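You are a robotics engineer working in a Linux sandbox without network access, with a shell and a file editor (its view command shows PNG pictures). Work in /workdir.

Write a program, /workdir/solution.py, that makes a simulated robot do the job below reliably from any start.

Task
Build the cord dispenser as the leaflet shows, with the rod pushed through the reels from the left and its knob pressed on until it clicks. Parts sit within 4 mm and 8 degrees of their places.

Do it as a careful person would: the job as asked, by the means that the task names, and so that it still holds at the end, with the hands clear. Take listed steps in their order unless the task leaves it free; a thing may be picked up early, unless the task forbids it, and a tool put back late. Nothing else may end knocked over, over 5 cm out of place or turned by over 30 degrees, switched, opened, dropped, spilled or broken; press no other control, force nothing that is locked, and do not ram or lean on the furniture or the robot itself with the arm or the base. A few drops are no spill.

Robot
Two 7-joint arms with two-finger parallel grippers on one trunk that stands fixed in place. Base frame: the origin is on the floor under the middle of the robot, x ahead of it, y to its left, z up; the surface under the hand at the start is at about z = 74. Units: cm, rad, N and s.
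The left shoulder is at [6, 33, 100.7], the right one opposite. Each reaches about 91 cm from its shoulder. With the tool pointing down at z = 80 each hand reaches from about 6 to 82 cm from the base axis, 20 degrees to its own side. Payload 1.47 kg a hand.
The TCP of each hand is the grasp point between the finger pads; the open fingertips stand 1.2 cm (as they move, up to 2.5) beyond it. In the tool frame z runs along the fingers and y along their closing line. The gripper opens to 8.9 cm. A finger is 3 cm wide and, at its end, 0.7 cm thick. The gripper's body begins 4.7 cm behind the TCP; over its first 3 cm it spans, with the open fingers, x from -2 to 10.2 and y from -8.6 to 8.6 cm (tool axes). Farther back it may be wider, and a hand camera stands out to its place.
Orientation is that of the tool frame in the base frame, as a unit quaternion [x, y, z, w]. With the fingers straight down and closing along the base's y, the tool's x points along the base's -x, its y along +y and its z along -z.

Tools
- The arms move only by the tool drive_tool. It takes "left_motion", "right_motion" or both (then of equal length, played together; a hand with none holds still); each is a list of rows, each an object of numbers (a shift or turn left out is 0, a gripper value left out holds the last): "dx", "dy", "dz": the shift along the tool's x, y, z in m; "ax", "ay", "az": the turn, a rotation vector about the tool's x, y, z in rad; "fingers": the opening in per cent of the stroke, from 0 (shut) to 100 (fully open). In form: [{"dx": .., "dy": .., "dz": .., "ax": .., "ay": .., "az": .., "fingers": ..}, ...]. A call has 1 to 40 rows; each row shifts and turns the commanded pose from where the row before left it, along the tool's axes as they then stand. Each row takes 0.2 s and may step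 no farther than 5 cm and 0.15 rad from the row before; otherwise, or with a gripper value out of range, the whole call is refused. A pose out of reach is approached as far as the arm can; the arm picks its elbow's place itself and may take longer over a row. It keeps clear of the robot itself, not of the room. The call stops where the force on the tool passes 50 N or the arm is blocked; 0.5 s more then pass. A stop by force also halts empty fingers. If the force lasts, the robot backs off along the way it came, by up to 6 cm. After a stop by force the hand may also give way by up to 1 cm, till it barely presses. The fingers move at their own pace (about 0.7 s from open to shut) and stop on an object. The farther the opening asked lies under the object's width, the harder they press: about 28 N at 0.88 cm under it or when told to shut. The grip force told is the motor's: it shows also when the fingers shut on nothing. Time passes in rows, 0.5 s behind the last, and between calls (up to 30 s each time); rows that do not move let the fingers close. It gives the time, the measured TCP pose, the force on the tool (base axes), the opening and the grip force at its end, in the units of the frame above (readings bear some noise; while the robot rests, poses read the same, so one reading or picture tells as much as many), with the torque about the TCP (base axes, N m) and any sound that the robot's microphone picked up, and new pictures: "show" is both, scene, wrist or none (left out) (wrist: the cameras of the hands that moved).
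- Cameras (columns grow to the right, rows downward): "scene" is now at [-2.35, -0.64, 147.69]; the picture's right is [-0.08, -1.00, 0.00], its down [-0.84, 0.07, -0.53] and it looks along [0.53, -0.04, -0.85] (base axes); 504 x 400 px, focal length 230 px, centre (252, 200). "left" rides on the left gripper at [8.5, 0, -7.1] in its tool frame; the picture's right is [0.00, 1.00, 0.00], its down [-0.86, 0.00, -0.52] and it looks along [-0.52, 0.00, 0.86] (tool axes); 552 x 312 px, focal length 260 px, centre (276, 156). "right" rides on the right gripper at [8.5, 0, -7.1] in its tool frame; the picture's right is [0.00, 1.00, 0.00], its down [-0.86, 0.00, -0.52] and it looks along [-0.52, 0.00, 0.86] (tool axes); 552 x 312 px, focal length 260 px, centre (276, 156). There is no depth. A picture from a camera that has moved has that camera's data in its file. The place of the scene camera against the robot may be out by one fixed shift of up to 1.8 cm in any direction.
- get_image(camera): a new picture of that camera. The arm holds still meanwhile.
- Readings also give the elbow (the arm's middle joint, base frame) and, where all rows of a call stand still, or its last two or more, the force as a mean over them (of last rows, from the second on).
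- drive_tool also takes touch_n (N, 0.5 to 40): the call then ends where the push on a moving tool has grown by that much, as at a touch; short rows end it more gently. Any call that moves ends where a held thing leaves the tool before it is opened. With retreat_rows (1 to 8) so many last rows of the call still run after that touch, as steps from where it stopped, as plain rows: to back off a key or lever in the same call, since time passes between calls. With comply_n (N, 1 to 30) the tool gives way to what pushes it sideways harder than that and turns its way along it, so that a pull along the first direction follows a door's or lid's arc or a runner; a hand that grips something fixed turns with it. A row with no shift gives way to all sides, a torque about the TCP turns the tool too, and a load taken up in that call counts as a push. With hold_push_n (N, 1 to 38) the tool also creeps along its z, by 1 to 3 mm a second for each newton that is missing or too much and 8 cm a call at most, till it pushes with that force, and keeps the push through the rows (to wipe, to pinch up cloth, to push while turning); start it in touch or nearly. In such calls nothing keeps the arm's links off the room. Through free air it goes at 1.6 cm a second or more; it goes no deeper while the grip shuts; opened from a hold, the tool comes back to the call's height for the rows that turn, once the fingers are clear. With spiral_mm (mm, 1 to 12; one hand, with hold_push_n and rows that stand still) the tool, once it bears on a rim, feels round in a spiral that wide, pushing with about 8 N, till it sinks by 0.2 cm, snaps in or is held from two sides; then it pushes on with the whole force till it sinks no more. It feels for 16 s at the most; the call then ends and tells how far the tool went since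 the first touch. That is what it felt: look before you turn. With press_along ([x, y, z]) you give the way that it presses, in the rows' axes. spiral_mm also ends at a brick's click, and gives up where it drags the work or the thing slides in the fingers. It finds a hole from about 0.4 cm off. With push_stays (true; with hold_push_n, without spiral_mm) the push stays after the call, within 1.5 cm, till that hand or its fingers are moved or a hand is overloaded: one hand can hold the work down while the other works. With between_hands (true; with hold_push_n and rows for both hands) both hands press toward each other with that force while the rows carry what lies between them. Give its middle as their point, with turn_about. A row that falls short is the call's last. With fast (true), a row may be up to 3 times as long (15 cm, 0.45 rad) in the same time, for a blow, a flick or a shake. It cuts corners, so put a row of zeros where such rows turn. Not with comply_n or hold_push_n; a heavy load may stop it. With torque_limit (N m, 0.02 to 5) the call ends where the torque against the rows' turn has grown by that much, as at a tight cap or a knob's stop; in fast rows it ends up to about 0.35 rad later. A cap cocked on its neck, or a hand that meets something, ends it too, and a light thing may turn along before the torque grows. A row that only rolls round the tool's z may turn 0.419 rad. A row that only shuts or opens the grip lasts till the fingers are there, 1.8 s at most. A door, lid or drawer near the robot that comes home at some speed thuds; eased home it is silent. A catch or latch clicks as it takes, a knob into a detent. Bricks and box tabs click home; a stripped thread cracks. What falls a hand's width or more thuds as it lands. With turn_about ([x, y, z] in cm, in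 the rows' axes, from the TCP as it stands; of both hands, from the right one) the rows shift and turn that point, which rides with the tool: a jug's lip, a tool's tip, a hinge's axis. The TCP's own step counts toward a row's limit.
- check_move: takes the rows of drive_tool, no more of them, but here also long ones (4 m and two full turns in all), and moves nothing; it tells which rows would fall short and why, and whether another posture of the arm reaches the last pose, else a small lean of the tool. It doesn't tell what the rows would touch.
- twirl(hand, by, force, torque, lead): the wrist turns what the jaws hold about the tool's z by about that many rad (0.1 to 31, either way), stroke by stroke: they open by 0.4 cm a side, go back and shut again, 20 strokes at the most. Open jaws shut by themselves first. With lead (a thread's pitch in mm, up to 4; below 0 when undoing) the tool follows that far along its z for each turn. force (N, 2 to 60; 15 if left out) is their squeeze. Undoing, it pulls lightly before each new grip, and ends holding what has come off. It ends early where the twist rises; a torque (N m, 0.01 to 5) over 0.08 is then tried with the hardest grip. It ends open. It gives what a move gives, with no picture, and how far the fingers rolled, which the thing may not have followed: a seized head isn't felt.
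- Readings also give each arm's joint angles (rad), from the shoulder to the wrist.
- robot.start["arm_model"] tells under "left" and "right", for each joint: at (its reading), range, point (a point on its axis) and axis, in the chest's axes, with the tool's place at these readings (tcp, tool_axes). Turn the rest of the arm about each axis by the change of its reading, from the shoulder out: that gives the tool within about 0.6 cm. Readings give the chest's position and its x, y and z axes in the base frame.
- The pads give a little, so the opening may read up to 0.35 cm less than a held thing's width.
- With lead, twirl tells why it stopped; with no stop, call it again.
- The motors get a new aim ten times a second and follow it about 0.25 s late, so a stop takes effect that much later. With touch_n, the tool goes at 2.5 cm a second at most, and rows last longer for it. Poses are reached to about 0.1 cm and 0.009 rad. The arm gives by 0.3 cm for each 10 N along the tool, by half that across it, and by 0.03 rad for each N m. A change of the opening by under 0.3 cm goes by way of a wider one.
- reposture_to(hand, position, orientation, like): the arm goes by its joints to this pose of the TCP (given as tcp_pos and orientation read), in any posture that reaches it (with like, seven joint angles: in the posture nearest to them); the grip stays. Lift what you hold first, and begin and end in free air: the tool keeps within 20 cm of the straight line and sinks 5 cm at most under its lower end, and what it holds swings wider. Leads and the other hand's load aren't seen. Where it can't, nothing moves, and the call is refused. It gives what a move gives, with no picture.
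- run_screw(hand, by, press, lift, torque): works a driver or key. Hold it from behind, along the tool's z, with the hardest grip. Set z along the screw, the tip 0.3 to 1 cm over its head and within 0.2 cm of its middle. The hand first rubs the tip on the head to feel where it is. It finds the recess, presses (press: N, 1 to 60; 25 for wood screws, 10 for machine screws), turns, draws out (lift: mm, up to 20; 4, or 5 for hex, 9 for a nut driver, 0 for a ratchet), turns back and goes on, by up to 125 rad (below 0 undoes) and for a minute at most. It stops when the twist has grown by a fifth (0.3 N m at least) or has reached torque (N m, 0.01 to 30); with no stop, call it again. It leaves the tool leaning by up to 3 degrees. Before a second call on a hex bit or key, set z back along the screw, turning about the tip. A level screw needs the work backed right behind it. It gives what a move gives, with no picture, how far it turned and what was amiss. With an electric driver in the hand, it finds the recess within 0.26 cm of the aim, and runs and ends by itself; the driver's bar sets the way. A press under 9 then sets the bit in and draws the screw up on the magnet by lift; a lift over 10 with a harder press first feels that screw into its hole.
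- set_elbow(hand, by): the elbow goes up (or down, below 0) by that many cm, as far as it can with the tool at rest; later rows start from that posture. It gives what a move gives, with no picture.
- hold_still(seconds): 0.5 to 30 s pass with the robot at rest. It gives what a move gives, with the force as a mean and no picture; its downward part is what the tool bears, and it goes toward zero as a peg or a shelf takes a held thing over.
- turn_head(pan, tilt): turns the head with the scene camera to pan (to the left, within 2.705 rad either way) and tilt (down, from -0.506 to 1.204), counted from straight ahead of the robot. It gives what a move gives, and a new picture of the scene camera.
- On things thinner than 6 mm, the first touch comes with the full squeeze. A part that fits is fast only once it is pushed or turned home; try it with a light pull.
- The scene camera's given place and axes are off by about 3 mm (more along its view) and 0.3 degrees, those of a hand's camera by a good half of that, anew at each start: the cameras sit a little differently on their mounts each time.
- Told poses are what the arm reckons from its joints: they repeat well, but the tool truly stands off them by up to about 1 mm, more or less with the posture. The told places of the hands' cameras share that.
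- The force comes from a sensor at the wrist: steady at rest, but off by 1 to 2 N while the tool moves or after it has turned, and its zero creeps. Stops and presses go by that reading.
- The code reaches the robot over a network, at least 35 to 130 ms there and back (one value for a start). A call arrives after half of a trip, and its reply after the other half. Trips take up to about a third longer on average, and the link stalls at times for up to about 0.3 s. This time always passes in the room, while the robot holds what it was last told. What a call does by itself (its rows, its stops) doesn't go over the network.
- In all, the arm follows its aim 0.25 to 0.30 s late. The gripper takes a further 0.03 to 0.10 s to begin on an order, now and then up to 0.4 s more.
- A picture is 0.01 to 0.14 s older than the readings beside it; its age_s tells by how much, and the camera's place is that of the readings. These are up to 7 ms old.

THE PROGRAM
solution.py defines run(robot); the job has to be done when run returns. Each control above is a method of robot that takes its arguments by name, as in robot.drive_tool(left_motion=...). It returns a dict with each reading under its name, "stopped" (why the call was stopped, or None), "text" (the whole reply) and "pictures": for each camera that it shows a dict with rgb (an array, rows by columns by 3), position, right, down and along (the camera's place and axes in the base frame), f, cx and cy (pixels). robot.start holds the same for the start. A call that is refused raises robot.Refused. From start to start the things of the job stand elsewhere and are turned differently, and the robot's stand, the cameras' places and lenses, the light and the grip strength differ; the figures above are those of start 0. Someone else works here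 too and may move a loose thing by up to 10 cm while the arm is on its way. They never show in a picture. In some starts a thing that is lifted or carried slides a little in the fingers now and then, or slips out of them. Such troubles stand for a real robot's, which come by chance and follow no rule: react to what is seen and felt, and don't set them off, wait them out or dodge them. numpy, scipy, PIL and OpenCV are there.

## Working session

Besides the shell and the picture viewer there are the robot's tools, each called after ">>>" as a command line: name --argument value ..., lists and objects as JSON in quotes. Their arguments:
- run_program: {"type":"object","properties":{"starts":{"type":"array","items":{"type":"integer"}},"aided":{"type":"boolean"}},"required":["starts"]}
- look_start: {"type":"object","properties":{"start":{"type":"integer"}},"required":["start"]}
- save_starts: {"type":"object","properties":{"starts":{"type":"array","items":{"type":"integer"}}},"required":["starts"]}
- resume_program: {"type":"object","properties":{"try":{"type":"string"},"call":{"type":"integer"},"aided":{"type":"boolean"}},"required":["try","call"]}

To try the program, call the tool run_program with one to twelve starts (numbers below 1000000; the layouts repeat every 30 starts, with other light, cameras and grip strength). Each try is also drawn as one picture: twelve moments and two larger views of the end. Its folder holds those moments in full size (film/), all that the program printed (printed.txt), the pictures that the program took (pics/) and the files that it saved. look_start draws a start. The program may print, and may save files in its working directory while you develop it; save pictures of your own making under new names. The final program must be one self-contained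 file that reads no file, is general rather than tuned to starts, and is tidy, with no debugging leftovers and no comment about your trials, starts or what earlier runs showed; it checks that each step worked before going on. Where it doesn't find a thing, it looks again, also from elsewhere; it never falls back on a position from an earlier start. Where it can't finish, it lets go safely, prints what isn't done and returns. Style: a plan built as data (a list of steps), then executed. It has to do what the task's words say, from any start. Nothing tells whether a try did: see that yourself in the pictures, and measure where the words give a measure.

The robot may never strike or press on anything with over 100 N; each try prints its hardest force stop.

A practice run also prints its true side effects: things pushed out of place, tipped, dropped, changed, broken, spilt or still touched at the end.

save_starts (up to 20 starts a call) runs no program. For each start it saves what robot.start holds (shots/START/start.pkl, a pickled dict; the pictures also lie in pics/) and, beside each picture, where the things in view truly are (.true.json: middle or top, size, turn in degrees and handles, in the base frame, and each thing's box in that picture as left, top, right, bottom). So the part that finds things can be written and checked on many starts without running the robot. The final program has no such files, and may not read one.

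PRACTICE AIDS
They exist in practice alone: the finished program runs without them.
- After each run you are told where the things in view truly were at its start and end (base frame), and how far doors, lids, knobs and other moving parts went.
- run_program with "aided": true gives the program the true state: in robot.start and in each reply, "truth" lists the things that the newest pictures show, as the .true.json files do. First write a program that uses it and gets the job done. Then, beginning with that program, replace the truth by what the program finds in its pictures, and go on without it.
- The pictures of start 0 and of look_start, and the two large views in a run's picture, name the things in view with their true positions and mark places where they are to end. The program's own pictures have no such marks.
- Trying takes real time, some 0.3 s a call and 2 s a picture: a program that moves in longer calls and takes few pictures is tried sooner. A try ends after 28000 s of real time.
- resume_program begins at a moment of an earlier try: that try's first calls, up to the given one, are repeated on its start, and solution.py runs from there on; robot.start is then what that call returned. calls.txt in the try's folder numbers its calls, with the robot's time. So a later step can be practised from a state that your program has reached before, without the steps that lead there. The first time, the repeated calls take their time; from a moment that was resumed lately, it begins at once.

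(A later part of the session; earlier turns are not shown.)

```bash
cd /workdir; cat dev/src/4_arms.py dev/src/5_world.py dev/src/6_grips.py
```

```text
# ---------------------------------------------------------------- arms

STROKE = 8.88
HAND_BLOCKS = [box((2, 10.3), both(4.6), (-11, -4.7)), box(both(3.9), both(5.5), (-16, -9)),
               box(both(5), both(5), (-32, -16))]


@functools.cache
def hand_blocks(opening):
    return finger_blocks(opening) + HAND_BLOCKS


class Arm:
    """One arm: its joints, its latest readings, the pose that it aims at and its camera's mount."""

    def __init__(self, name, start):
        model = start["arm_model"][name]
        chest = pose(start["chest position"], Rotation.from_matrix(np.transpose(start["chest axes"])).as_matrix())
        self.name, self.side = name, 1 if name == "left" else -1
        self.zero, self.limits = np.array(model["at"]), np.array(model["range"])
        self.points = apply(chest, model["point"])
        self.axes = np.array([unit(axis) for axis in model["axis"]]) @ chest[:3, :3].T
        self.home = chest @ pose(model["tcp"], Rotation.from_matrix(np.transpose(model["tool_axes"])).as_matrix())
        self.mount = CAMERA_MOUNT
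        self.read(start)
        self.aim = self.tool

    def read(self, reply):
        self.tool = pose(reply[self.name + "_tcp_pos"], Rotation.from_quat(reply[self.name + "_orientation"]).as_matrix())
        self.opening = reply[self.name + "_opening"]
        self.force = np.array(reply[self.name + "_force"])
        self.joints = np.array(reply[self.name + "_joint angles"])

    def chain(self, joints):
        """The tool's pose, and each joint's point and axis."""
        link, points, axes = np.eye(4), [], []
        for point, axis, change in zip(self.points, self.axes, joints - self.zero):
            points.append(apply(link, point))
            axes.append(link[:3, :3] @ axis)
            spin = cv2.Rodrigues(axis * change)[0]
            link = link @ pose(point - spin @ point, spin)
        return link @ self.home, np.array(points), np.array(axes)

    def solve_from(self, goal, joints):
        for step in range(45):
            tool, points, axes = self.chain(joints)
            error = np.r_[(goal[:3, 3] - tool[:3, 3]) / 30, tool[:3, :3] @ turn_between(tool, goal)]
            jacobian = np.vstack([np.cross(axes, tool[:3, 3] - points).T / 30, axes.T])
            solver = jacobian.T @ np.linalg.inv(jacobian @ jacobian.T + 1e-3 * np.eye(6))
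            upright = -0.4 * joints[2] * np.eye(7)[2] * (step < 35)
            change = solver @ error + upright - solver @ jacobian @ upright
            if np.abs(change).max() < 2e-3:
                break
            joints = np.clip(joints + change * min(1, 0.5 / np.abs(change).max()),
                             self.limits[:, 0] + 0.1, self.limits[:, 1] - 0.1)
        return joints if np.linalg.norm(error) < 0.01 else None

    def solve(self, goal):
        """Joint angles that reach the pose with the elbow up, or None."""
        reach = goal[:3, 3] - 27 * goal[:3, 2] - self.points[1]
        swing = np.arctan2(reach[1], reach[0])
        roll = wrap(heading(goal @ DOWN) - swing - PI)
        for last in (self.side * roll, 2, -2):
            joints = self.solve_from(goal, np.array([-self.side * swing, 0, 0, 2.2, 0, 1.0, last]))
            if joints is not None and abs(joints[2]) < 0.5:
                return joints
        return None


def path_through(start, waypoints, step, spin):
    path = [start]
    for goal in waypoints:
        last = path[-1]
        count = int(np.ceil(max(gap(last, goal) / step, angle(last, goal) / spin, 1e-3)))
        path += [blend(last, goal, (k + 1) / count) for k in range(count)]
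    return path


def row_between(a, b, opening=None):
    values = np.r_[apply(inverse(a), b[:3, 3]) / 100, turn_between(a, b)]
    row = {key: float(value) for key, value in zip(("dx", "dy", "dz", "ax", "ay", "az"), values)}
    if opening is not None:
        row["fingers"] = float(np.clip(100 * opening / STROKE, 0, 100))
    return row


class Body:
    """The robot's controls, with poses in place of rows."""

    def __init__(self, robot):
        self.robot, self.sounds = robot, []
        self.left, self.right = self.arms = Arm("left", robot.start), Arm("right", robot.start)

    def other(self, arm):
        return self.right if arm is self.left else self.left

    def call(self, control, **arguments):
        try:
            reply = getattr(self.robot, control)(**arguments)
        except self.robot.Refused as refusal:
            raise Trouble(f"the robot refused {control}: {refusal}")
        for arm in self.arms:
            arm.read(reply)
        self.sounds.append(str(reply.get("heard", "")))
        return reply

    def drive(self, arm, waypoints, step=4.0, opening=None, still=0, **options):
        """Moves the tool in straight lines through the waypoints and gives the last reply."""
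        path = path_through(arm.aim, waypoints, step, 0.14)
        path += path[-1:] * still
        while True:
            part, path = path[:41], path[40:]
            rows = [row_between(a, b, opening) for a, b in zip(part, part[1:])]
            reply = self.call("drive_tool", **{arm.name + "_motion": rows}, **options)
            arm.aim = arm.tool if reply["stopped"] else self.held_to_readings(arm, part[-1])
            if "left the tool" in (reply["stopped"] or ""):
                raise Trouble(f"the part slipped out of the {arm.name} hand")
            if "passed its limit" in (reply["stopped"] or ""):
                raise Trouble(f"the {arm.name} hand ran into something")
            if reply["stopped"] or len(path) < 2:
                return reply

    @staticmethod
    def held_to_readings(arm, aim):
        """The tool comes to rest within half a millimetre of its aim, so a larger gap corrects the aim."""
        offset = np.clip(aim[:3, 3] - arm.tool[:3, 3], -0.06, 0.06)
        twist = np.clip(turn_between(arm.tool, aim), -0.006, 0.006)
        return pose(offset) @ arm.tool @ turn(twist)

    def move(self, arm, *waypoints, **options):
        """A move through free air, which has to arrive."""
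        reply = self.drive(arm, waypoints, **options)
        if reply["stopped"] or not alike(arm.tool, waypoints[-1], 1, 0.06):
            raise Trouble(f"the {arm.name} hand did not get through ({reply['stopped'] or 'out of reach'})")
        return reply

    def reposture(self, arm, goal, joints):
        self.call("reposture_to", hand=arm.name, position=goal[:3, 3].tolist(), like=joints.tolist(),
                  orientation=Rotation.from_matrix(goal[:3, :3]).as_quat().tolist())
        arm.aim = self.held_to_readings(arm, goal)

    def set_fingers(self, arm, opening):
        return self.drive(arm, [arm.aim], opening=opening, still=1)


# ---------------------------------------------------------------- what stands where

SURE, PLAUSIBLE, GONE = 0.58, 0.45, 0.3
WALL_GAP = 8.0
OVER_BASE = box(both(8), both(5.2), (FLOOR_Z, 12))


def separation(first, second):
    """A lower bound of the distance between two lists of solids (pose, blocks); below 0 where they overlap."""
    least = 5.0
    for (place_a, blocks_a), (place_b, blocks_b) in itertools.product(first, second):
        b_in_a, a_in_b = inverse(place_a) @ place_b, inverse(place_b) @ place_a
        middles = apply(b_in_a, [b.middle for b in blocks_b])
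        radii = np.array([b.radius for b in blocks_b])
        for a in blocks_a:
            for k in np.flatnonzero(a.distance(middles) - radii < least):
                least = min(least, max(a.outside(apply(b_in_a, blocks_b[k].corners)),
                                       blocks_b[k].outside(apply(a_in_b, a.corners))))
    return least


def corners_of(solids):
    return np.vstack([apply(place, block.corners) for place, blocks in solids for block in blocks])


def lowest(solids):
    return corners_of(solids)[:, 2].min()


def mean_of(scores):
    scores = [score for score in scores if score is not None]
    return float(np.mean(scores)) if scores else None


class World:
    """Each known thing with its holder (None for the table, another thing's name or an arm) and its pose there."""

    def __init__(self, body):
        self.body, self.things = body, {name: ("rest", local) for name, local in ON_REST.items()}
        self.wall, self.front = max(arm.tool[1, 3] for arm in body.arms) + 14, 40.0
        self.fallen, self.last_seen = set(), {}

    def holder(self, name):
        return self.things[name][0] if name in self.things else "unknown"

    def place(self, name):
        holder, local = self.things[name]
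        return local if holder is None else (holder.tool if isinstance(holder, Arm) else self.place(holder)) @ local

    def put(self, name, place, holder=None):
        anchor = UPRIGHT if holder is None else holder.tool if isinstance(holder, Arm) else self.place(holder)
        self.things[name] = (holder, inverse(anchor) @ place)

    def set_down(self, name, place):
        """Notes a part that lies on the table, or on the base and then turned as near to its seat as its looks allow."""
        if name != "base" and self.known("base"):
            base = self.place("base")
            if separation([(place, SHAPES[name].blocks)], [(base, [OVER_BASE])]) < 0:
                seat = base @ PARTS[name].seat
                return self.put(name, min((place @ same for same in PARTS[name].likenesses), key=lambda p: angle(p, seat)), "base")
        return self.put(name, SHAPES[name].settled(place))

    def forget(self, name):
        """Drops a thing's place. If it did not stand on the table, it may now lie in any attitude."""
        if self.holder(name) is not None:
            self.fallen.add(name)
        self.last_seen[name] = self.place(name)
        del self.things[name]

    def load(self, holder):
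        """What a thing or an arm carries, with the poses there."""
        return {name: local for name, (carrier, local) in self.things.items() if carrier == holder}

    def known(self, name):
        holder = self.holder(name)
        return holder is None or isinstance(holder, Arm) or (holder != "unknown" and self.known(holder))

    def solids(self, without=()):
        return [(self.place(name), SHAPES[name].blocks) for name in self.things
                if self.known(name) and name not in without and self.holder(name) not in without]

    def view(self, arm, picture):
        other = self.body.other(arm)
        screens = [(arm.tool, finger_blocks(arm.opening)), (other.tool, hand_blocks(other.opening))]
        return View(picture, arm.tool @ arm.mount, screens)

    def room(self, solids, without=()):
        """How far these solids stay from the wall and from all other things."""
        return min(self.wall - corners_of(solids)[:, 1].max(), separation(solids, self.solids(without)))

    def fit(self, name, guess, views, spread=ON_TABLE, axes=np.eye(3), reaches=(5, 3, 2, 1.5)):
        """Fits a thing to the views from a guess: its score, None where it is out of sight, and its pose."""
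        shape, load = SHAPES[name], self.load(name)
        near = [(p, blocks) for p, blocks in self.solids([name]) if gap(p, guess) < 30]
        carried = [(guess @ local, SHAPES[part].blocks) for part, local in load.items()]
        place = refine(shape, guess, views, spread, axes, near + carried, reaches)
        group = [(shape, place)] + [(SHAPES[part], place @ local) for part, local in load.items()]
        trust = 0.9 if isinstance(self.holder(name), Arm) else 0.0
        own, *others = [mean_of(agreement(s, p, view, near + [(q, t.blocks) for t, q in group if q is not p], trust)
                                for view in views) for s, p in group]
        support = mean_of(others)
        return (own if own is None or support is None else 0.6 * own + 0.4 * support), place

    def search(self, name, view):
        """The best pose of a thing that stands on the table in this view, near its known place if it has one."""
        shape, best = SHAPES[name], (0.0, None)
        for guess in standing_poses(shape, view, self.solids([name])):
            if not self.known(name) or gap(guess, self.place(name)) < 14:
                score, place = self.fit(name, guess, [view])
                if (score or 0) > best[0] and view.shows(shape, place) > 0.6:
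                    best = (score, place)
        return best

    def locate(self, name, views, hints):
        """The best pose of a thing in any attitude in two views, with its score; hints are poses worth trying."""
        shape, fits = SHAPES[name], [(0.0, None)]
        lookalikes = [(self.place(other), SHAPES[other].blocks) for other in self.things if self.known(other) and (
            name == "base" if other == "rest" else SHAPES[other].colour in (shape.colour, "print"))]
        for guess in hints + tumbled_poses(shape, views, lookalikes):
            score, place = self.fit(name, guess, views, LOOSE, reaches=(6, 4, 3, 2, 1.5))
            solid = [(place, shape.blocks)]
            height = lowest(solid) - TABLE
            floating = min(height, separation(solid, self.solids([name]))) if height > 0.4 else 0
            fits.append(((score or 0) - 0.3 * max(0, -height - 0.2, floating - 0.4), place))
        return max(fits, key=first)

    def nearby(self, name, view):
        """Fits a thing of the table at its known place, or a little off it."""
        old = SHAPES[name].settled(self.place(name))
        best = self.fit(name, old, [view])
        if best[0] is not None and best[0] < SURE:
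            for x, y in itertools.product((-0.7, 0, 0.7), repeat=2):
                score, place = self.fit(name, shift(x, y) @ old, [view], reaches=(8, 5, 3, 2, 1.5))
                if (score or 0) > best[0] + 0.05:
                    best = (score, place)
        return best

    def follow(self, name, view, least=0.6):
        """Confirms a thing of the table at its place, or finds it elsewhere, or forgets it. True if it was seen."""
        score, place = None, None
        if self.known(name) and view.shows(SHAPES[name], self.place(name)) > least:
            score, place = self.nearby(name, view)
        if (score or 0) < SURE and (name == "base" or name not in self.fallen):
            found, elsewhere = self.search(name, view)
            if found > max(SURE, (score or 0) + 0.05):
                score, place = found, elsewhere
        if score is not None and score > PLAUSIBLE:
            self.put(name, place)
            return True
        if score is not None and score < GONE:
            self.forget(name)
        return False

    def observe(self, view):
        """Follows all that stands on the table and gives the names of what was seen."""
        seen = [name for name in SHAPES if name != "leaflet" and self.holder(name) in (None, "unknown")
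                and self.follow(name, view)]
        if "rest" in seen:
            corners = corners_of(self.solids(["leaflet", *self.fallen]))
            self.wall, self.front = max(self.wall, corners[:, 1].max() + WALL_GAP), min(self.front, corners[:, 0].min())
        return seen

    def open_spots(self, name, near, wanted):
        """Points of the table well away from its edges: first those with the wanted room round them, near a point."""
        spots = np.array([(x, y, TABLE + 0.7) for x in np.arange(self.front + 6, 70, 3)
                          for y in np.arange(-36, self.wall - 19, 3)])
        room = np.min([block.distance(apply(inverse(place), spots))
                       for place, blocks in self.solids([name]) for block in blocks], axis=0)
        cost = 0.15 * np.linalg.norm(spots[:, :2] - near[:2], axis=1) - np.minimum(room, wanted)
        return spots[cost.argsort(), :2]


# ---------------------------------------------------------------- grips and seats

Grip = collections.namedtuple("Grip", "tool width")
Part = collections.namedtuple("Part", "seat likenesses grips helps pinches")


def grips(tips, approach, closing, width, senses=(1, -1)):
    """Tool poses in a part's frame, with the middle of the fingertips at tips."""
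    z = unit(approach)
    origin = np.asarray(tips) - z * fingertip(width)
    return [Grip(pose(origin, np.column_stack([np.cross(s * closing, z), s * closing, z])), width) for s in senses]


HALF_TURNS = [UPRIGHT, turn(Z, PI)]
SPINS = [turn(Z, spin) for spin in np.arange(24) * PI / 12]
BY_HEAD = grips((0.9, 0, -2.1), X, Y, 2 * KNOB_R, [1])[0]


def pinches_across(z, width):
    return [((0, 0, z), spin[:3, 0], width) for spin in SPINS[:12]]


def divider_part(x):
    helps = [grip for s in (1, -1) for grip in grips((0.22 * s, 0, 1.85), s * X, Z, 3.7)]
    pinches = [((0, 0, 1.85), Y, 5.7)] + [((0, y, 1.85), axis, width) for y in (0, 1.6, -1.6)
                                          for axis, width in ((X, 0.8), (Z, 3.7))]
    return Part(shift(x, AXLE_Y, FLOOR_Z), HALF_TURNS, grips((0, 0, 2.2), -Z, Y, 5.7), helps, pinches)


def reel_part(x):
    helps = [grip for s in (1, -1) for grip in grips((0, 0, 1.25 * s), s * Z, X, 2 * REEL_R)]
    return Part(shift(x, AXLE_Y, REEL_Z) @ turn(Y, PI / 2), SPINS + [spin @ DOWN for spin in SPINS],
                grips((0.8, 0, 0), X, Y, 2 * REEL_R), helps, [((0, 0, 0), Z, REEL_W)] + pinches_across(0, 2 * REEL_R))


# Each part's seat in the base, the turns that leave it alike, the grips that fit it, the grips with which
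# the other hand can pass it on, and the pinches (middle, closing line, width) that can lift it from anywhere.
PARTS = {
    "base": Part(UPRIGHT, [UPRIGHT], grips((0, AXLE_Y, 1.9), -Z, Y, 2 * RAIL_Y), [], []),
    "first divider": divider_part(SLOT_X),
    "second divider": divider_part(-SLOT_X),
    "red reel": reel_part(-BAY_X),
    "yellow reel": reel_part(0),
    "blue reel": reel_part(BAY_X),
    "rod": Part(shift(-WALL_X) @ ALONG_AXLE, SPINS,
                grips((1, 0, 6), X + 0.27 * Z, Y, 1.0, [1]) + grips((0.62, 0, 6), X, Y, 1.0, [1]), [],
                [pinch for z in (3.5, 6, 8.5) for pinch in pinches_across(z, 1.0)]),
    "knob": Part(shift(WALL_X) @ ALONG_AXLE @ DOWN, SPINS,
                 grips((-0.8, 0, -1.05), Z - 0.47 * X, Y, 2 * KNOB_R, [1]) + grips((-0.9, 0, -2.1), -X, Y, 2 * KNOB_R, [-1]),
                 [], [((0, 0, -1.1), Z, KNOB_LENGTH)] + pinches_across(-1.0, 2 * KNOB_R)),
    "comb": Part(shift(0, PIN_Y, FLOOR_Z), HALF_TURNS, grips((0, 0, 1.8), -Z, Y, 1.6),
                 [grip for s in (1, -1) for x in (4.2, -4.2) for grip in grips((x, 0.6 * s, 1.5), s * Y, Z, 3.0)],
                 [((x, 0, 1.5), axis, width) for x in (0, 2.2, -2.2, 4.2, -4.2) for axis, width in ((Y, 1.6), (Z, 3.0))]),
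}
```

```bash
cd /workdir; cat dev/src/7_hands.py
```

```text
# ---------------------------------------------------------------- moving and looking

CRUISE = TABLE + 9.5
HOVER = 8.0
DETOURS = ((0, 0, 0), (5, 0, 0), (0, 6, 0), (10, 0, 0), (0, 0, 8), (0, 13, 0), (16, 0, 0), (10, 0, 10))
SEARCH_SPOTS = ((42, 14), (42, -16), (58, 14), (58, -16), (32, 8), (34, -12), (44, -36), (60, -34), (62, 0))


class Scout:
    """Moves the hands through free air and finds things with their cameras."""

    def __init__(self, robot):
        self.body = Body(robot)
        self.world = World(self.body)
        self.surveyed = False

    def loaded(self, arm, tool, opening=None):
        """The solids of a hand at this pose, with what it carries."""
        solids = [(tool, hand_blocks(round(opening or arm.opening, 1)))]
        for name, local in self.world.load(arm).items():
            solids.append((tool @ local, SHAPES[name].blocks))
        return solids

    def cruise(self, arm, goal):
        """The height that a hand keeps on its way: an empty one above everything, a load just above what is near."""
        held = list(self.world.load(arm))
        if not held:
            return CRUISE
        track = np.linspace(arm.aim[:2, 3], goal[:2, 3], 12)
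        corners = corners_of(self.world.solids(held + ["leaflet"]))
        near = np.linalg.norm(corners[:, None, :2] - track, axis=2).min(1) < SHAPES[held[0]].radius + 9
        return 1.5 + corners[near, 2].max(initial=TABLE)

    def route(self, arm, goal, joints, opening):
        """Waypoints to the goal that pass over everything, the wrist turning the way that its joints allow.

        None if the other hand is in the way.
        """
        held, other, cruise = list(self.world.load(arm)), self.body.other(arm), self.cruise(arm, goal)
        count = int(max(gap(arm.aim, goal) / 5, np.abs(joints - arm.joints).max() / 0.3)) + 1
        shares = np.arange(count + 1) / count
        plain = [pose(blend(arm.aim, goal, s)[:3, 3], arm.chain(arm.joints + s * (joints - arm.joints))[0][:3, :3])
                 for s in shares]
        plain[0], plain[-1] = arm.aim, goal
        routes = []
        for inward, outward, up in DETOURS:
            tools, room, apart = [], 2.0, 2.0
            for share, tool in zip(shares, plain):
                aside = inward * unit((self.world.front + 6 - tool[0, 3], 6 * arm.side - tool[1, 3], 0.1))
                tool = pose((aside + (0, outward * arm.side, up)) * min(1, 2 * np.sin(PI * share))) @ tool
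                tool = shift(z=max(0, cruise - lowest(self.loaded(arm, tool, opening)))) @ tool
                tools.append(tool)
                if share > 0:
                    solids = self.loaded(arm, tool, opening)
                    room = min(room, self.world.room(solids, held) + (share == 1))
                    apart = min(apart, separation(solids, self.loaded(other, other.tool)) - (share < 1))
            if apart > 0.3:
                routes.append((min(room, apart), tools))
                if min(room, apart) > 1.4:
                    break
        return max(routes, key=first)[1] if routes else None

    def travel(self, arm, goal, opening=None, firm=False):
        """Goes to a pose in free air and arrives with the elbow up. Unless firm, the other hand may be sent aside."""
        joints = arm.solve(goal)
        if joints is None:
            raise Trouble(f"a pose is out of the {arm.name} hand's reach")
        if gap(arm.aim, goal) > 3 or np.abs(joints - arm.joints).max() > 0.5:
            route = self.route(arm, goal, joints, opening)
            if route is None and not firm:
                self.park(self.body.other(arm))
                route = self.route(arm, goal, joints, opening)
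            if route is None:
                raise Trouble("the hands are in each other's way")
            self.body.drive(arm, route, opening=opening)
            above = arm.solve(route[-1])
            if above is not None and (np.abs(above - arm.joints).max() > 0.45 or gap(arm.tool, route[-1]) > 1):
                self.body.reposture(arm, route[-1], above)
        self.body.move(arm, goal, opening=opening, still=1)

    def descend(self, arm, goal, slack=0.0):
        """A straight move that backs off from an unexpected touch, unless that comes within slack of the goal."""
        start = arm.aim
        if self.body.drive(arm, [goal], step=0.5, still=1, touch_n=5)["stopped"]:
            if gap(arm.tool, goal) > slack:
                self.body.drive(arm, [start])
                raise Trouble(f"the {arm.name} hand met something on its way")
            self.body.drive(arm, [arm.aim @ shift(z=-0.15)])

    def park(self, arm):
        goal = shift(36, 21 if arm.side > 0 else -30, TABLE + 24) @ turn(Z, -arm.side * PI / 2) @ DOWN
        if gap(arm.tool, goal) > 2:
            self.travel(arm, goal, None if self.world.load(arm) else STROKE, firm=True)

    def look(self, arm):
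        return self.world.view(arm, self.body.robot.get_image(camera=arm.name)["pictures"][arm.name])

    def look_from(self, arm, tool):
        self.travel(arm, tool, STROKE)
        view = self.look(arm)
        self.world.observe(view)
        return view

    def free_arm(self, spot):
        """The empty hand that is better placed for a spot."""
        return min(self.body.arms, key=lambda arm: (bool(self.world.load(arm)), -arm.side * spot[1]))

    @staticmethod
    def overhead(arm, x, y):
        """The pose from which the camera looks straight down on the table round this point."""
        tool = shift(x + 3.6, y, TABLE + 27) @ DOWN @ turn(Y, 0.54)
        if arm.solve(tool) is None:
            tool = shift(x - 3.6, y, TABLE + 27) @ turn(Z, PI) @ DOWN @ turn(Y, 0.54)
        return tool

    def close_ups(self, arm, point, bearing):
        """Up to two poses from which the camera sees a point from near by, if possible from opposite sides."""
        tools, joints = [], arm.joints
        for swing, lean in ((0, 0.45), (PI, 0.45), (PI / 2, 0.45), (-PI / 2, 0.45), (0, 0)):
            out, options = apply(turn(Z, bearing + swing) @ turn(Y, lean), Z), []
            for roll in SPINS[::3]:
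                tool = frame(point + 23 * out, -out, roll[:3, 0]) @ inverse(arm.mount)
                if tool[2, 2] < -0.7 and self.world.room([(tool, hand_blocks(STROKE))]) > 2:
                    if (posture := arm.solve(tool)) is not None:
                        options.append((np.abs(posture - joints).sum(), tool, posture))
            if options and len(tools) < 2:
                _, tool, joints = min(options, key=first)
                tools.append(tool)
        return tools

    def survey(self):
        """Calibrates the hand cameras and finds what is on the table."""
        start, views, world = self.body.robot.start, [], self.world
        for arm in self.body.arms:
            arm.mount = camera_on_fingers([start["pictures"][arm.name]], arm.opening)[0]
            views.append(world.view(arm, start["pictures"][arm.name]))
        for view in views:
            world.observe(view)
        leaflet = find_leaflet(views, world.solids())
        if leaflet is not None:
            for name, place in world.load(None).items():
                if SHAPES["leaflet"].blocks[0].distance(apply(inverse(leaflet), place[None, :3, 3] + Z)) < 0:
                    del world.things[name]
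            world.put("leaflet", leaflet)
        middle = world.place("base")[0, 3] - 5 if world.known("base") else 44
        for arm in self.body.arms:
            self.travel(arm, self.overhead(arm, np.clip(middle, 38, 56), 17 if arm.side > 0 else -21), STROKE)
            picture = self.body.robot.get_image(camera=arm.name)["pictures"][arm.name]
            arm.mount = camera_on_fingers([start["pictures"][arm.name], picture], arm.opening)[0]
            world.observe(world.view(arm, picture))
        self.surveyed = True
        for name in PARTS:
            self.find(name)

    def is_surveyed(self):
        return self.surveyed

    def find(self, name):
        """Looks over the table until the part's place is known: first in its usual stance, then in any attitude."""
        world, spots = self.world, list(SEARCH_SPOTS)
        if name in world.last_seen:
            last = apply(world.last_seen[name], SHAPES[name].middle)[:2]
            spots = [last] + sorted(spots, key=lambda spot: np.linalg.norm(last - spot))
        for thorough, spot in itertools.product((True,) if name in world.fallen else (False, True), spots):
            if world.known(name):
                return
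            arm, (x, y) = self.free_arm(spot), np.clip(spot, (32, -38), (62, 14))
            views = [self.look_from(arm, self.overhead(arm, x, y + aside)) for aside in ((-6, 6) if thorough else (0,))]
            if thorough and not world.known(name):
                self.hunt(name, views)
        if not world.known(name):
            raise Trouble(f"the {name} is nowhere to be seen")

    def hunt(self, name, views):
        """Seeks a part in any attitude in two views from afar, and makes sure of it from near by."""
        world = self.world
        hints = [world.last_seen[name]] if name in world.last_seen else []
        if world.known("base"):
            hints.append(world.place("base") @ PARTS[name].seat)
        score, place = world.locate(name, views, hints)
        if score < GONE:
            return
        middle = apply(place, SHAPES[name].paint_middle)
        arm = self.free_arm(middle)
        tools = self.close_ups(arm, middle, np.arctan2(place[1, 2], place[0, 2]))
        if len(tools) == 2:
            score, place = world.locate(name, [self.look_from(arm, tool) for tool in tools], hints + [place])
        if score > PLAUSIBLE:
            world.fallen.add(name)
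            world.set_down(name, place)


# ---------------------------------------------------------------- picking, passing and putting down

Way = collections.namedtuple("Way", "likeness picker pick opening fitter grip")


def wide(grip):
    return min(grip.width + 2.2, STROKE)


class Hands(Scout):
    """Gets parts from where they lie into the right grip."""

    def __init__(self, robot):
        super().__init__(robot)
        self.grip, self.way, self.missed = {}, {}, []

    def pick_posture(self, arm, name, tool, width):
        """What it costs to take a part with the tool at this pose, the opening for it and the wrist's angle.

        None where it can't be done.
        """
        if tool[2, 2] > -0.66 or lowest([(tool, hand_blocks(width))]) < TABLE + 0.05:
            return None
        for play in (2.2, 1.0):
            opening = min(width + play, STROKE)
            hands = [(tool @ shift(z=-back), hand_blocks(opening)) for back in (0, 2, 4, HOVER)]
            room = self.world.room(hands + [(tool, hand_blocks(width))], [name])
            if room > 0.08 and lowest(hands) > TABLE:
                break
        else:
            return None
        low, high = arm.solve(tool), arm.solve(tool @ shift(z=-HOVER))
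        if low is None or high is None or np.abs(low - high).max() > 1:
            return None
        misses = sum(alike(tool, other, 1.5, 0.35) for other in self.missed)
        cost = 3 / (0.5 + min(room, 2.5)) + 2 * (2.2 - play) + 6 * (1 + tool[2, 2]) + 4 * abs(tool[2, 1]) + 4 * misses
        return cost + 0.2 * abs(low[6]) - 0.03 * arm.side * tool[1, 3], opening, low[6]

    def fit_posture(self, arm, name, grip, base):
        """What it costs to seat a part in this grip with the wrist and the camera on the arm's own side."""
        tool = base @ PARTS[name].seat @ grip.tool
        if arm.side * tool[1, 2] > 0.2 or (arm.side * tool[1, 0] < -0.7 and name != "base"):
            return None
        joints = arm.solve(tool)
        room = self.world.room([(tool, hand_blocks(grip.width))], [name, "base"])
        return None if joints is None or room < 0.1 else (1 / min(room, 2.5) + 0.2 * abs(joints[6]), joints[6])

    def seating_ways(self, name, base):
        """Ways, with their costs, to get a part into a grip that seats it, by one hand or by both."""
        part, place = PARTS[name], self.world.place(name)
        for fitter, grip in itertools.product(self.body.arms, part.grips):
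            fitting = self.fit_posture(fitter, name, grip, base)
            if fitting is None or self.world.load(fitter):
                continue
            picks = [(fitter, grip)] + [(self.body.other(fitter), other) for other in part.helps
                                        if self.meeting_axes(fitter, grip, other) is not None]
            for (picker, pick), likeness in itertools.product(picks, part.likenesses):
                if picking := self.pick_posture(picker, name, place @ likeness @ pick.tool, pick.width):
                    cost = picking[0] + fitting[0] + (0.2 * abs(picking[2] - fitting[1]) if picker is fitter else 4)
                    yield cost, Way(likeness, picker, pick, picking[1], fitter, grip)

    def loose_ways(self, name):
        """Ways, with their costs, to lift a part from an awkward place and put it down in the open."""
        shape, place = SHAPES[name], self.world.place(name)
        down, arm = -place[2, :3], self.free_arm(place[:3, 3])
        pinches = [pinch for pinch in PARTS[name].pinches if abs(pinch[1] @ down) < (0.72 if shape.period else 0.3)]
        for (middle, closing, width), lean, aside in itertools.product(pinches, (0, 0.4, -0.4, 0.75, -0.75), (0, 1, -1)):
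            approach = apply(turn(closing, lean), unit(down - closing * (closing @ down)))
            start = middle + aside * np.cross(closing, approach)
            shallowest = ((shape.corners - start) @ approach).min() + 0.5 if shape.period else 0.3
            for sense in (1, -1):
                for depth in np.arange(min(shallowest + 1.2, 1), shallowest - 0.01, -0.15):
                    pick, = grips(start + depth * approach, approach, closing, width, [sense])
                    if picking := self.pick_posture(arm, name, place @ pick.tool, width):
                        cost = picking[0] + self.settling(name, place, place @ pick.tool)[0] + abs(aside) + shallowest - depth
                        yield cost + 0.3 * np.linalg.norm(middle - shape.middle), Way(UPRIGHT, arm, pick, picking[1], None, None)
                        break

    def choose_way(self, name, base):
        cost, way = min(self.seating_ways(name, base), key=first, default=(np.inf, None))
        if cost > 19:
            cost, way = min([(cost - 10, way), *self.loose_ways(name)], key=first)
        if way is None:
            raise Trouble(f"there is no way to take hold of the {name}")
        return way

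    def sight(self, name, view):
        """Measures a part that is about to be taken, and forgets it if the view shows that it is gone."""
        world = self.world
        if name not in world.observe(view) and world.known(name):
            if world.holder(name) is None:
                world.follow(name, view, 0.3)
            else:
                guess = world.place(name)
                if world.holder(name) == "rest":
                    guess = shift(z=TABLE + ON_REST[name][2, 3] - guess[2, 3]) @ guess
                score, place = world.fit(name, guess, [view], ON_TABLE * (0.1, 0.1, 0.3, 1, 1, 0.1))
                if score is not None and score > PLAUSIBLE:
                    world.put(name, place, world.holder(name))
                elif score is not None and score < GONE:
                    world.forget(name)
        if not world.known(name):
            raise Trouble(f"the {name} is not where it was")

    def close_on(self, arm, name, grip, opening):
        self.body.set_fingers(arm, 0)
        if not -0.75 < arm.opening - grip.width < 0.35:
            self.body.set_fingers(arm, opening)
            self.body.drive(arm, [arm.aim @ shift(z=-HOVER)])
            raise Trouble(f"the fingers did not close on the {name}")
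        self.world.things[name], self.grip[name] = (arm, inverse(grip.tool)), grip

    def pick(self, name, way):
        """Takes a part up, unless it turns out to lie elsewhere, so that the way has to be chosen anew."""
        arm, world = way.picker, self.world
        if gap(self.body.other(arm).tool, world.place(name)) < 24:
            self.park(self.body.other(arm))
        world.put(name, world.place(name) @ way.likeness, world.holder(name))
        thought = world.place(name)
        self.travel(arm, thought @ way.pick.tool @ shift(z=-HOVER), way.opening)
        self.sight(name, self.look(arm))
        goal = world.place(name) @ way.pick.tool
        if not alike(world.place(name), thought, 1.2, 0.2):
            return
        self.missed.append(goal)
        try:
            self.body.move(arm, goal @ shift(z=2 - HOVER))
            self.descend(arm, goal, 0.4)
            score, place = world.fit(name, world.place(name), [self.look(arm)])
            if score is not None and (score < GONE or not alike(place, world.place(name), 0.6, 0.15)):
                self.body.move(arm, goal @ shift(z=-HOVER))
                raise Trouble(f"the {name} is not between the fingers")
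            self.close_on(arm, name, way.pick, way.opening)
        except Trouble:
            world.forget(name)
            raise
        self.missed.pop()
        self.way[name] = way
        self.body.drive(arm, self.way_out(arm, name), step=1.0)

    def way_out(self, arm, name):
        """Waypoints that lift a part clear; the rod is first drawn out of the base if its tip is in there."""
        tool, world = arm.aim, self.world
        if name == "rod" and world.known("base"):
            x, y, z = apply(inverse(world.place("base")) @ world.place(name), ROD_LENGTH * Z)
            if abs(x) < WALL_X + 0.3 and np.hypot(y - AXLE_Y, z - AXLE_Z) < 1.3:
                tool = pose(-(x + WALL_X + 0.8) * world.place(name)[:3, 2]) @ tool
        return [tool, shift(z=2.5) @ tool]

    def holds(self, arm, name):
        return -0.75 < arm.opening - self.grip[name].width < 0.35

    def check_held(self, arm, name, views):
        """Measures how a part sits in the fingers. One view shows whether it has slid, two show where it is."""
        world, before, middle = self.world, self.world.place(name), SHAPES[name].middle
        if not self.holds(arm, name):
            raise Trouble(f"the {name} has slipped out")
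        gripped, local = inverse(self.grip[name].tool), world.things[name][1]
        pitch = turn_between(UPRIGHT, local @ inverse(gripped))[1]
        centre = apply(local, middle)

        def tried(x, z, swing, spread=IN_FINGERS):
            axes = turn(Y, pitch + swing) @ gripped
            at = centre + (x, 0, z)
            at[1] = apply(gripped, middle)[1]
            guess = arm.tool @ pose(at - apply(axes, middle)) @ axes
            score, place = world.fit(name, guess, views, spread, arm.tool[:3, :3], (3, 2, 1.5))
            change = np.linalg.norm(apply(place, middle) - apply(before, middle))
            return (score or 0) - 0.04 * change - 0.1 * angle(before, place), place

        score, place = tried(0, 0, 0, IN_FINGERS if len(views) > 1 else AT_REST)
        if score < SURE or not alike(place, before, 0.15, 0.025):
            starts = itertools.product((-0.8, -0.4, 0, 0.4, 0.8), (-0.8, -0.4, 0, 0.4, 0.8, 1.3), (-0.15, 0, 0.15))
            score, place = max((tried(*start) for start in starts), key=first)
        elif len(views) == 1:
            return
        if score < GONE:
            raise Trouble(f"the {name} is not seen in the fingers")
        world.put(name, place, arm)

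    @staticmethod
    def meeting_axes(taker, taking, giving):
        """The part's turn at which two hands in these grips lean toward each other; None if they would clash."""
        if separation([(taking.tool, hand_blocks(wide(taking)))], [(giving.tool, hand_blocks(wide(giving)))]) < 0.1:
            return None
        a, b = taking.tool[:3, 2], giving.tool[:3, 2]
        down, left = unit(a + b), unit(b - a) * taker.side
        return turn(X, 0.26 * taker.side) @ inverse(pose(axes=np.column_stack([np.cross(left, -down), left, -down])))

    def meeting_place(self, name, way):
        """A low place over a free patch of the table, beside the base, where both hands can hold the part."""
        axes, base = self.meeting_axes(way.fitter, way.grip, way.pick), self.world.place("base")
        near = np.array([min(base[0, 3], 56), base[1, 3] - 16 * way.fitter.side])
        spots = self.world.open_spots(name, near, 6)[:60]
        for height, spot in itertools.product((9, 11, 14, 17, 20), spots):
            place = shift(*spot, TABLE + height) @ axes
            holds = ((way.picker, place @ way.pick.tool), (way.fitter, place @ way.grip.tool))
            poses = [(arm, tool @ shift(z=back)) for arm, tool in holds for back in (0, -HOVER)]
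            hands = [(tool, hand_blocks(STROKE)) for _, tool in poses]
            if (lowest(hands) > TABLE + 4 and self.world.room(hands, [name]) > 2.5
                    and all(arm.solve(tool) is not None for arm, tool in poses)):
                return place
        raise Trouble(f"there is no room to pass the {name} on")

    def pass_on(self, name, way):
        """Hands a part over in the air."""
        giver, taker, world = way.picker, way.fitter, self.world
        self.travel(giver, self.meeting_place(name, way) @ way.pick.tool)
        self.check_held(giver, name, [self.look(giver)])
        self.travel(taker, world.place(name) @ way.grip.tool @ shift(z=-HOVER), wide(way.grip), firm=True)
        for back in (-3.0, 0.0):
            score, place = world.fit(name, world.place(name), [self.look(taker)], LOOSE * 0.3)
            if (score or 0) < PLAUSIBLE:
                self.body.move(taker, taker.aim @ shift(z=-4))
                raise Trouble(f"the {taker.name} hand does not see the {name}")
            world.put(name, place, giver)
            self.descend(taker, place @ way.grip.tool @ shift(z=back))
        self.close_on(taker, name, way.grip, wide(way.grip))
        self.body.set_fingers(giver, wide(way.pick))
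        self.body.move(giver, giver.aim @ shift(z=-HOVER))

    def settling(self, name, place, tool):
        """The turn that lets a part, held like this, settle in a stance from which it can be taken; and its cost."""
        shape, options = SHAPES[name], []
        hand = corners_of([(tool, hand_blocks(2.0))])
        for (rank, stance), likeness in itertools.product(enumerate(shape.stances), PARTS[name].likenesses):
            up = place[:3, :3] @ (stance @ inverse(likeness))[2, :3]
            axis, swing = unit(np.cross(up, Z) + 1e-9), np.arccos(np.clip(up[2], -1, 1))
            for share in (1, 0.8, 0.6, 0.4, 0):
                spin = turn(axis, share * swing)
                depth = apply(spin @ place, shape.corners)[:, 2].min() - apply(spin, hand)[:, 2].min()
                if share == 0 or ((spin @ tool)[2, 2] < -0.64 and depth < 0.6):
                    options.append((1.5 * rank + swing + 6 * (1 - share) * swing, spin))
                    break
        return min(options, key=first)

    def put_down(self, name):
        """Puts a held part down in the open, to be looked for again."""
        world, arm = self.world, self.world.holder(name)
        level = self.settling(name, world.place(name), arm.tool)[1] @ arm.tool
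        middle = apply(level @ world.things[name][1], SHAPES[name].middle)
        spots = world.open_spots(name, arm.tool[:3, 3], SHAPES[name].radius + 4)[:40]
        for spot, yaw in itertools.product(spots, (0, 1.5, -1.5, 3)):
            goal = shift(*spot, TABLE) @ turn(Z, yaw) @ pose(-middle) @ level
            goal = shift(z=TABLE - lowest(self.loaded(arm, goal))) @ goal
            if (world.room(self.loaded(arm, goal, wide(self.grip[name])), [name]) > 1.5
                    and all(arm.solve(shift(z=up) @ goal) is not None for up in (0, HOVER))):
                break
        else:
            raise Trouble(f"there is no room to put the {name} down")
        self.travel(arm, shift(z=3) @ goal)
        self.body.drive(arm, [shift(z=-0.8) @ goal], step=0.3, touch_n=3)
        self.body.drive(arm, [shift(z=0.15) @ arm.aim])
        world.forget(name)
        self.body.set_fingers(arm, wide(self.grip[name]))
        self.body.move(arm, arm.aim @ shift(z=-HOVER), step=2)

    def fetch(self, name, base):
        """Gets a part into a grip that seats it in the base at that pose, and gives the arm."""
        for _ in range(8):
            holder, way = self.world.holder(name), self.way.get(name)
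            if not isinstance(holder, Arm):
                self.find(name)
                self.pick(name, self.choose_way(name, base))
            elif way.fitter is None:
                self.put_down(name)
            elif holder is not way.fitter:
                self.pass_on(name, way)
            else:
                return holder
        raise Trouble(f"the {name} could not be brought into the right grip")

    def let_go(self, arm, name, holder, spread=1.2):
        """Opens the fingers a little, leaves the part with its new holder and draws the hand back."""
        self.world.put(name, self.world.place(name), holder)
        self.body.set_fingers(arm, min(self.grip[name].width + spread, STROKE))
        self.body.move(arm, shift(z=HOVER) @ arm.aim, step=2.5, still=1)

    def recover(self, put_down):
        """After trouble: notes what the fingers have lost, lifts both hands clear and, if asked, empties them."""
        for arm in self.body.arms:
            for name in self.world.load(arm):
                if not self.holds(arm, name):
                    self.world.forget(name)
        for arm in self.body.arms:
            rise = CRUISE - lowest(self.loaded(arm, arm.tool))
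            if rise > 0.5 and gap(*[arm.tool for arm in self.body.arms]) > 12:
                self.body.drive(arm, [shift(z=rise) @ arm.aim], step=2)
        for arm in self.body.arms if put_down else ():
            for name in self.world.load(arm):
                self.put_down(name)
```

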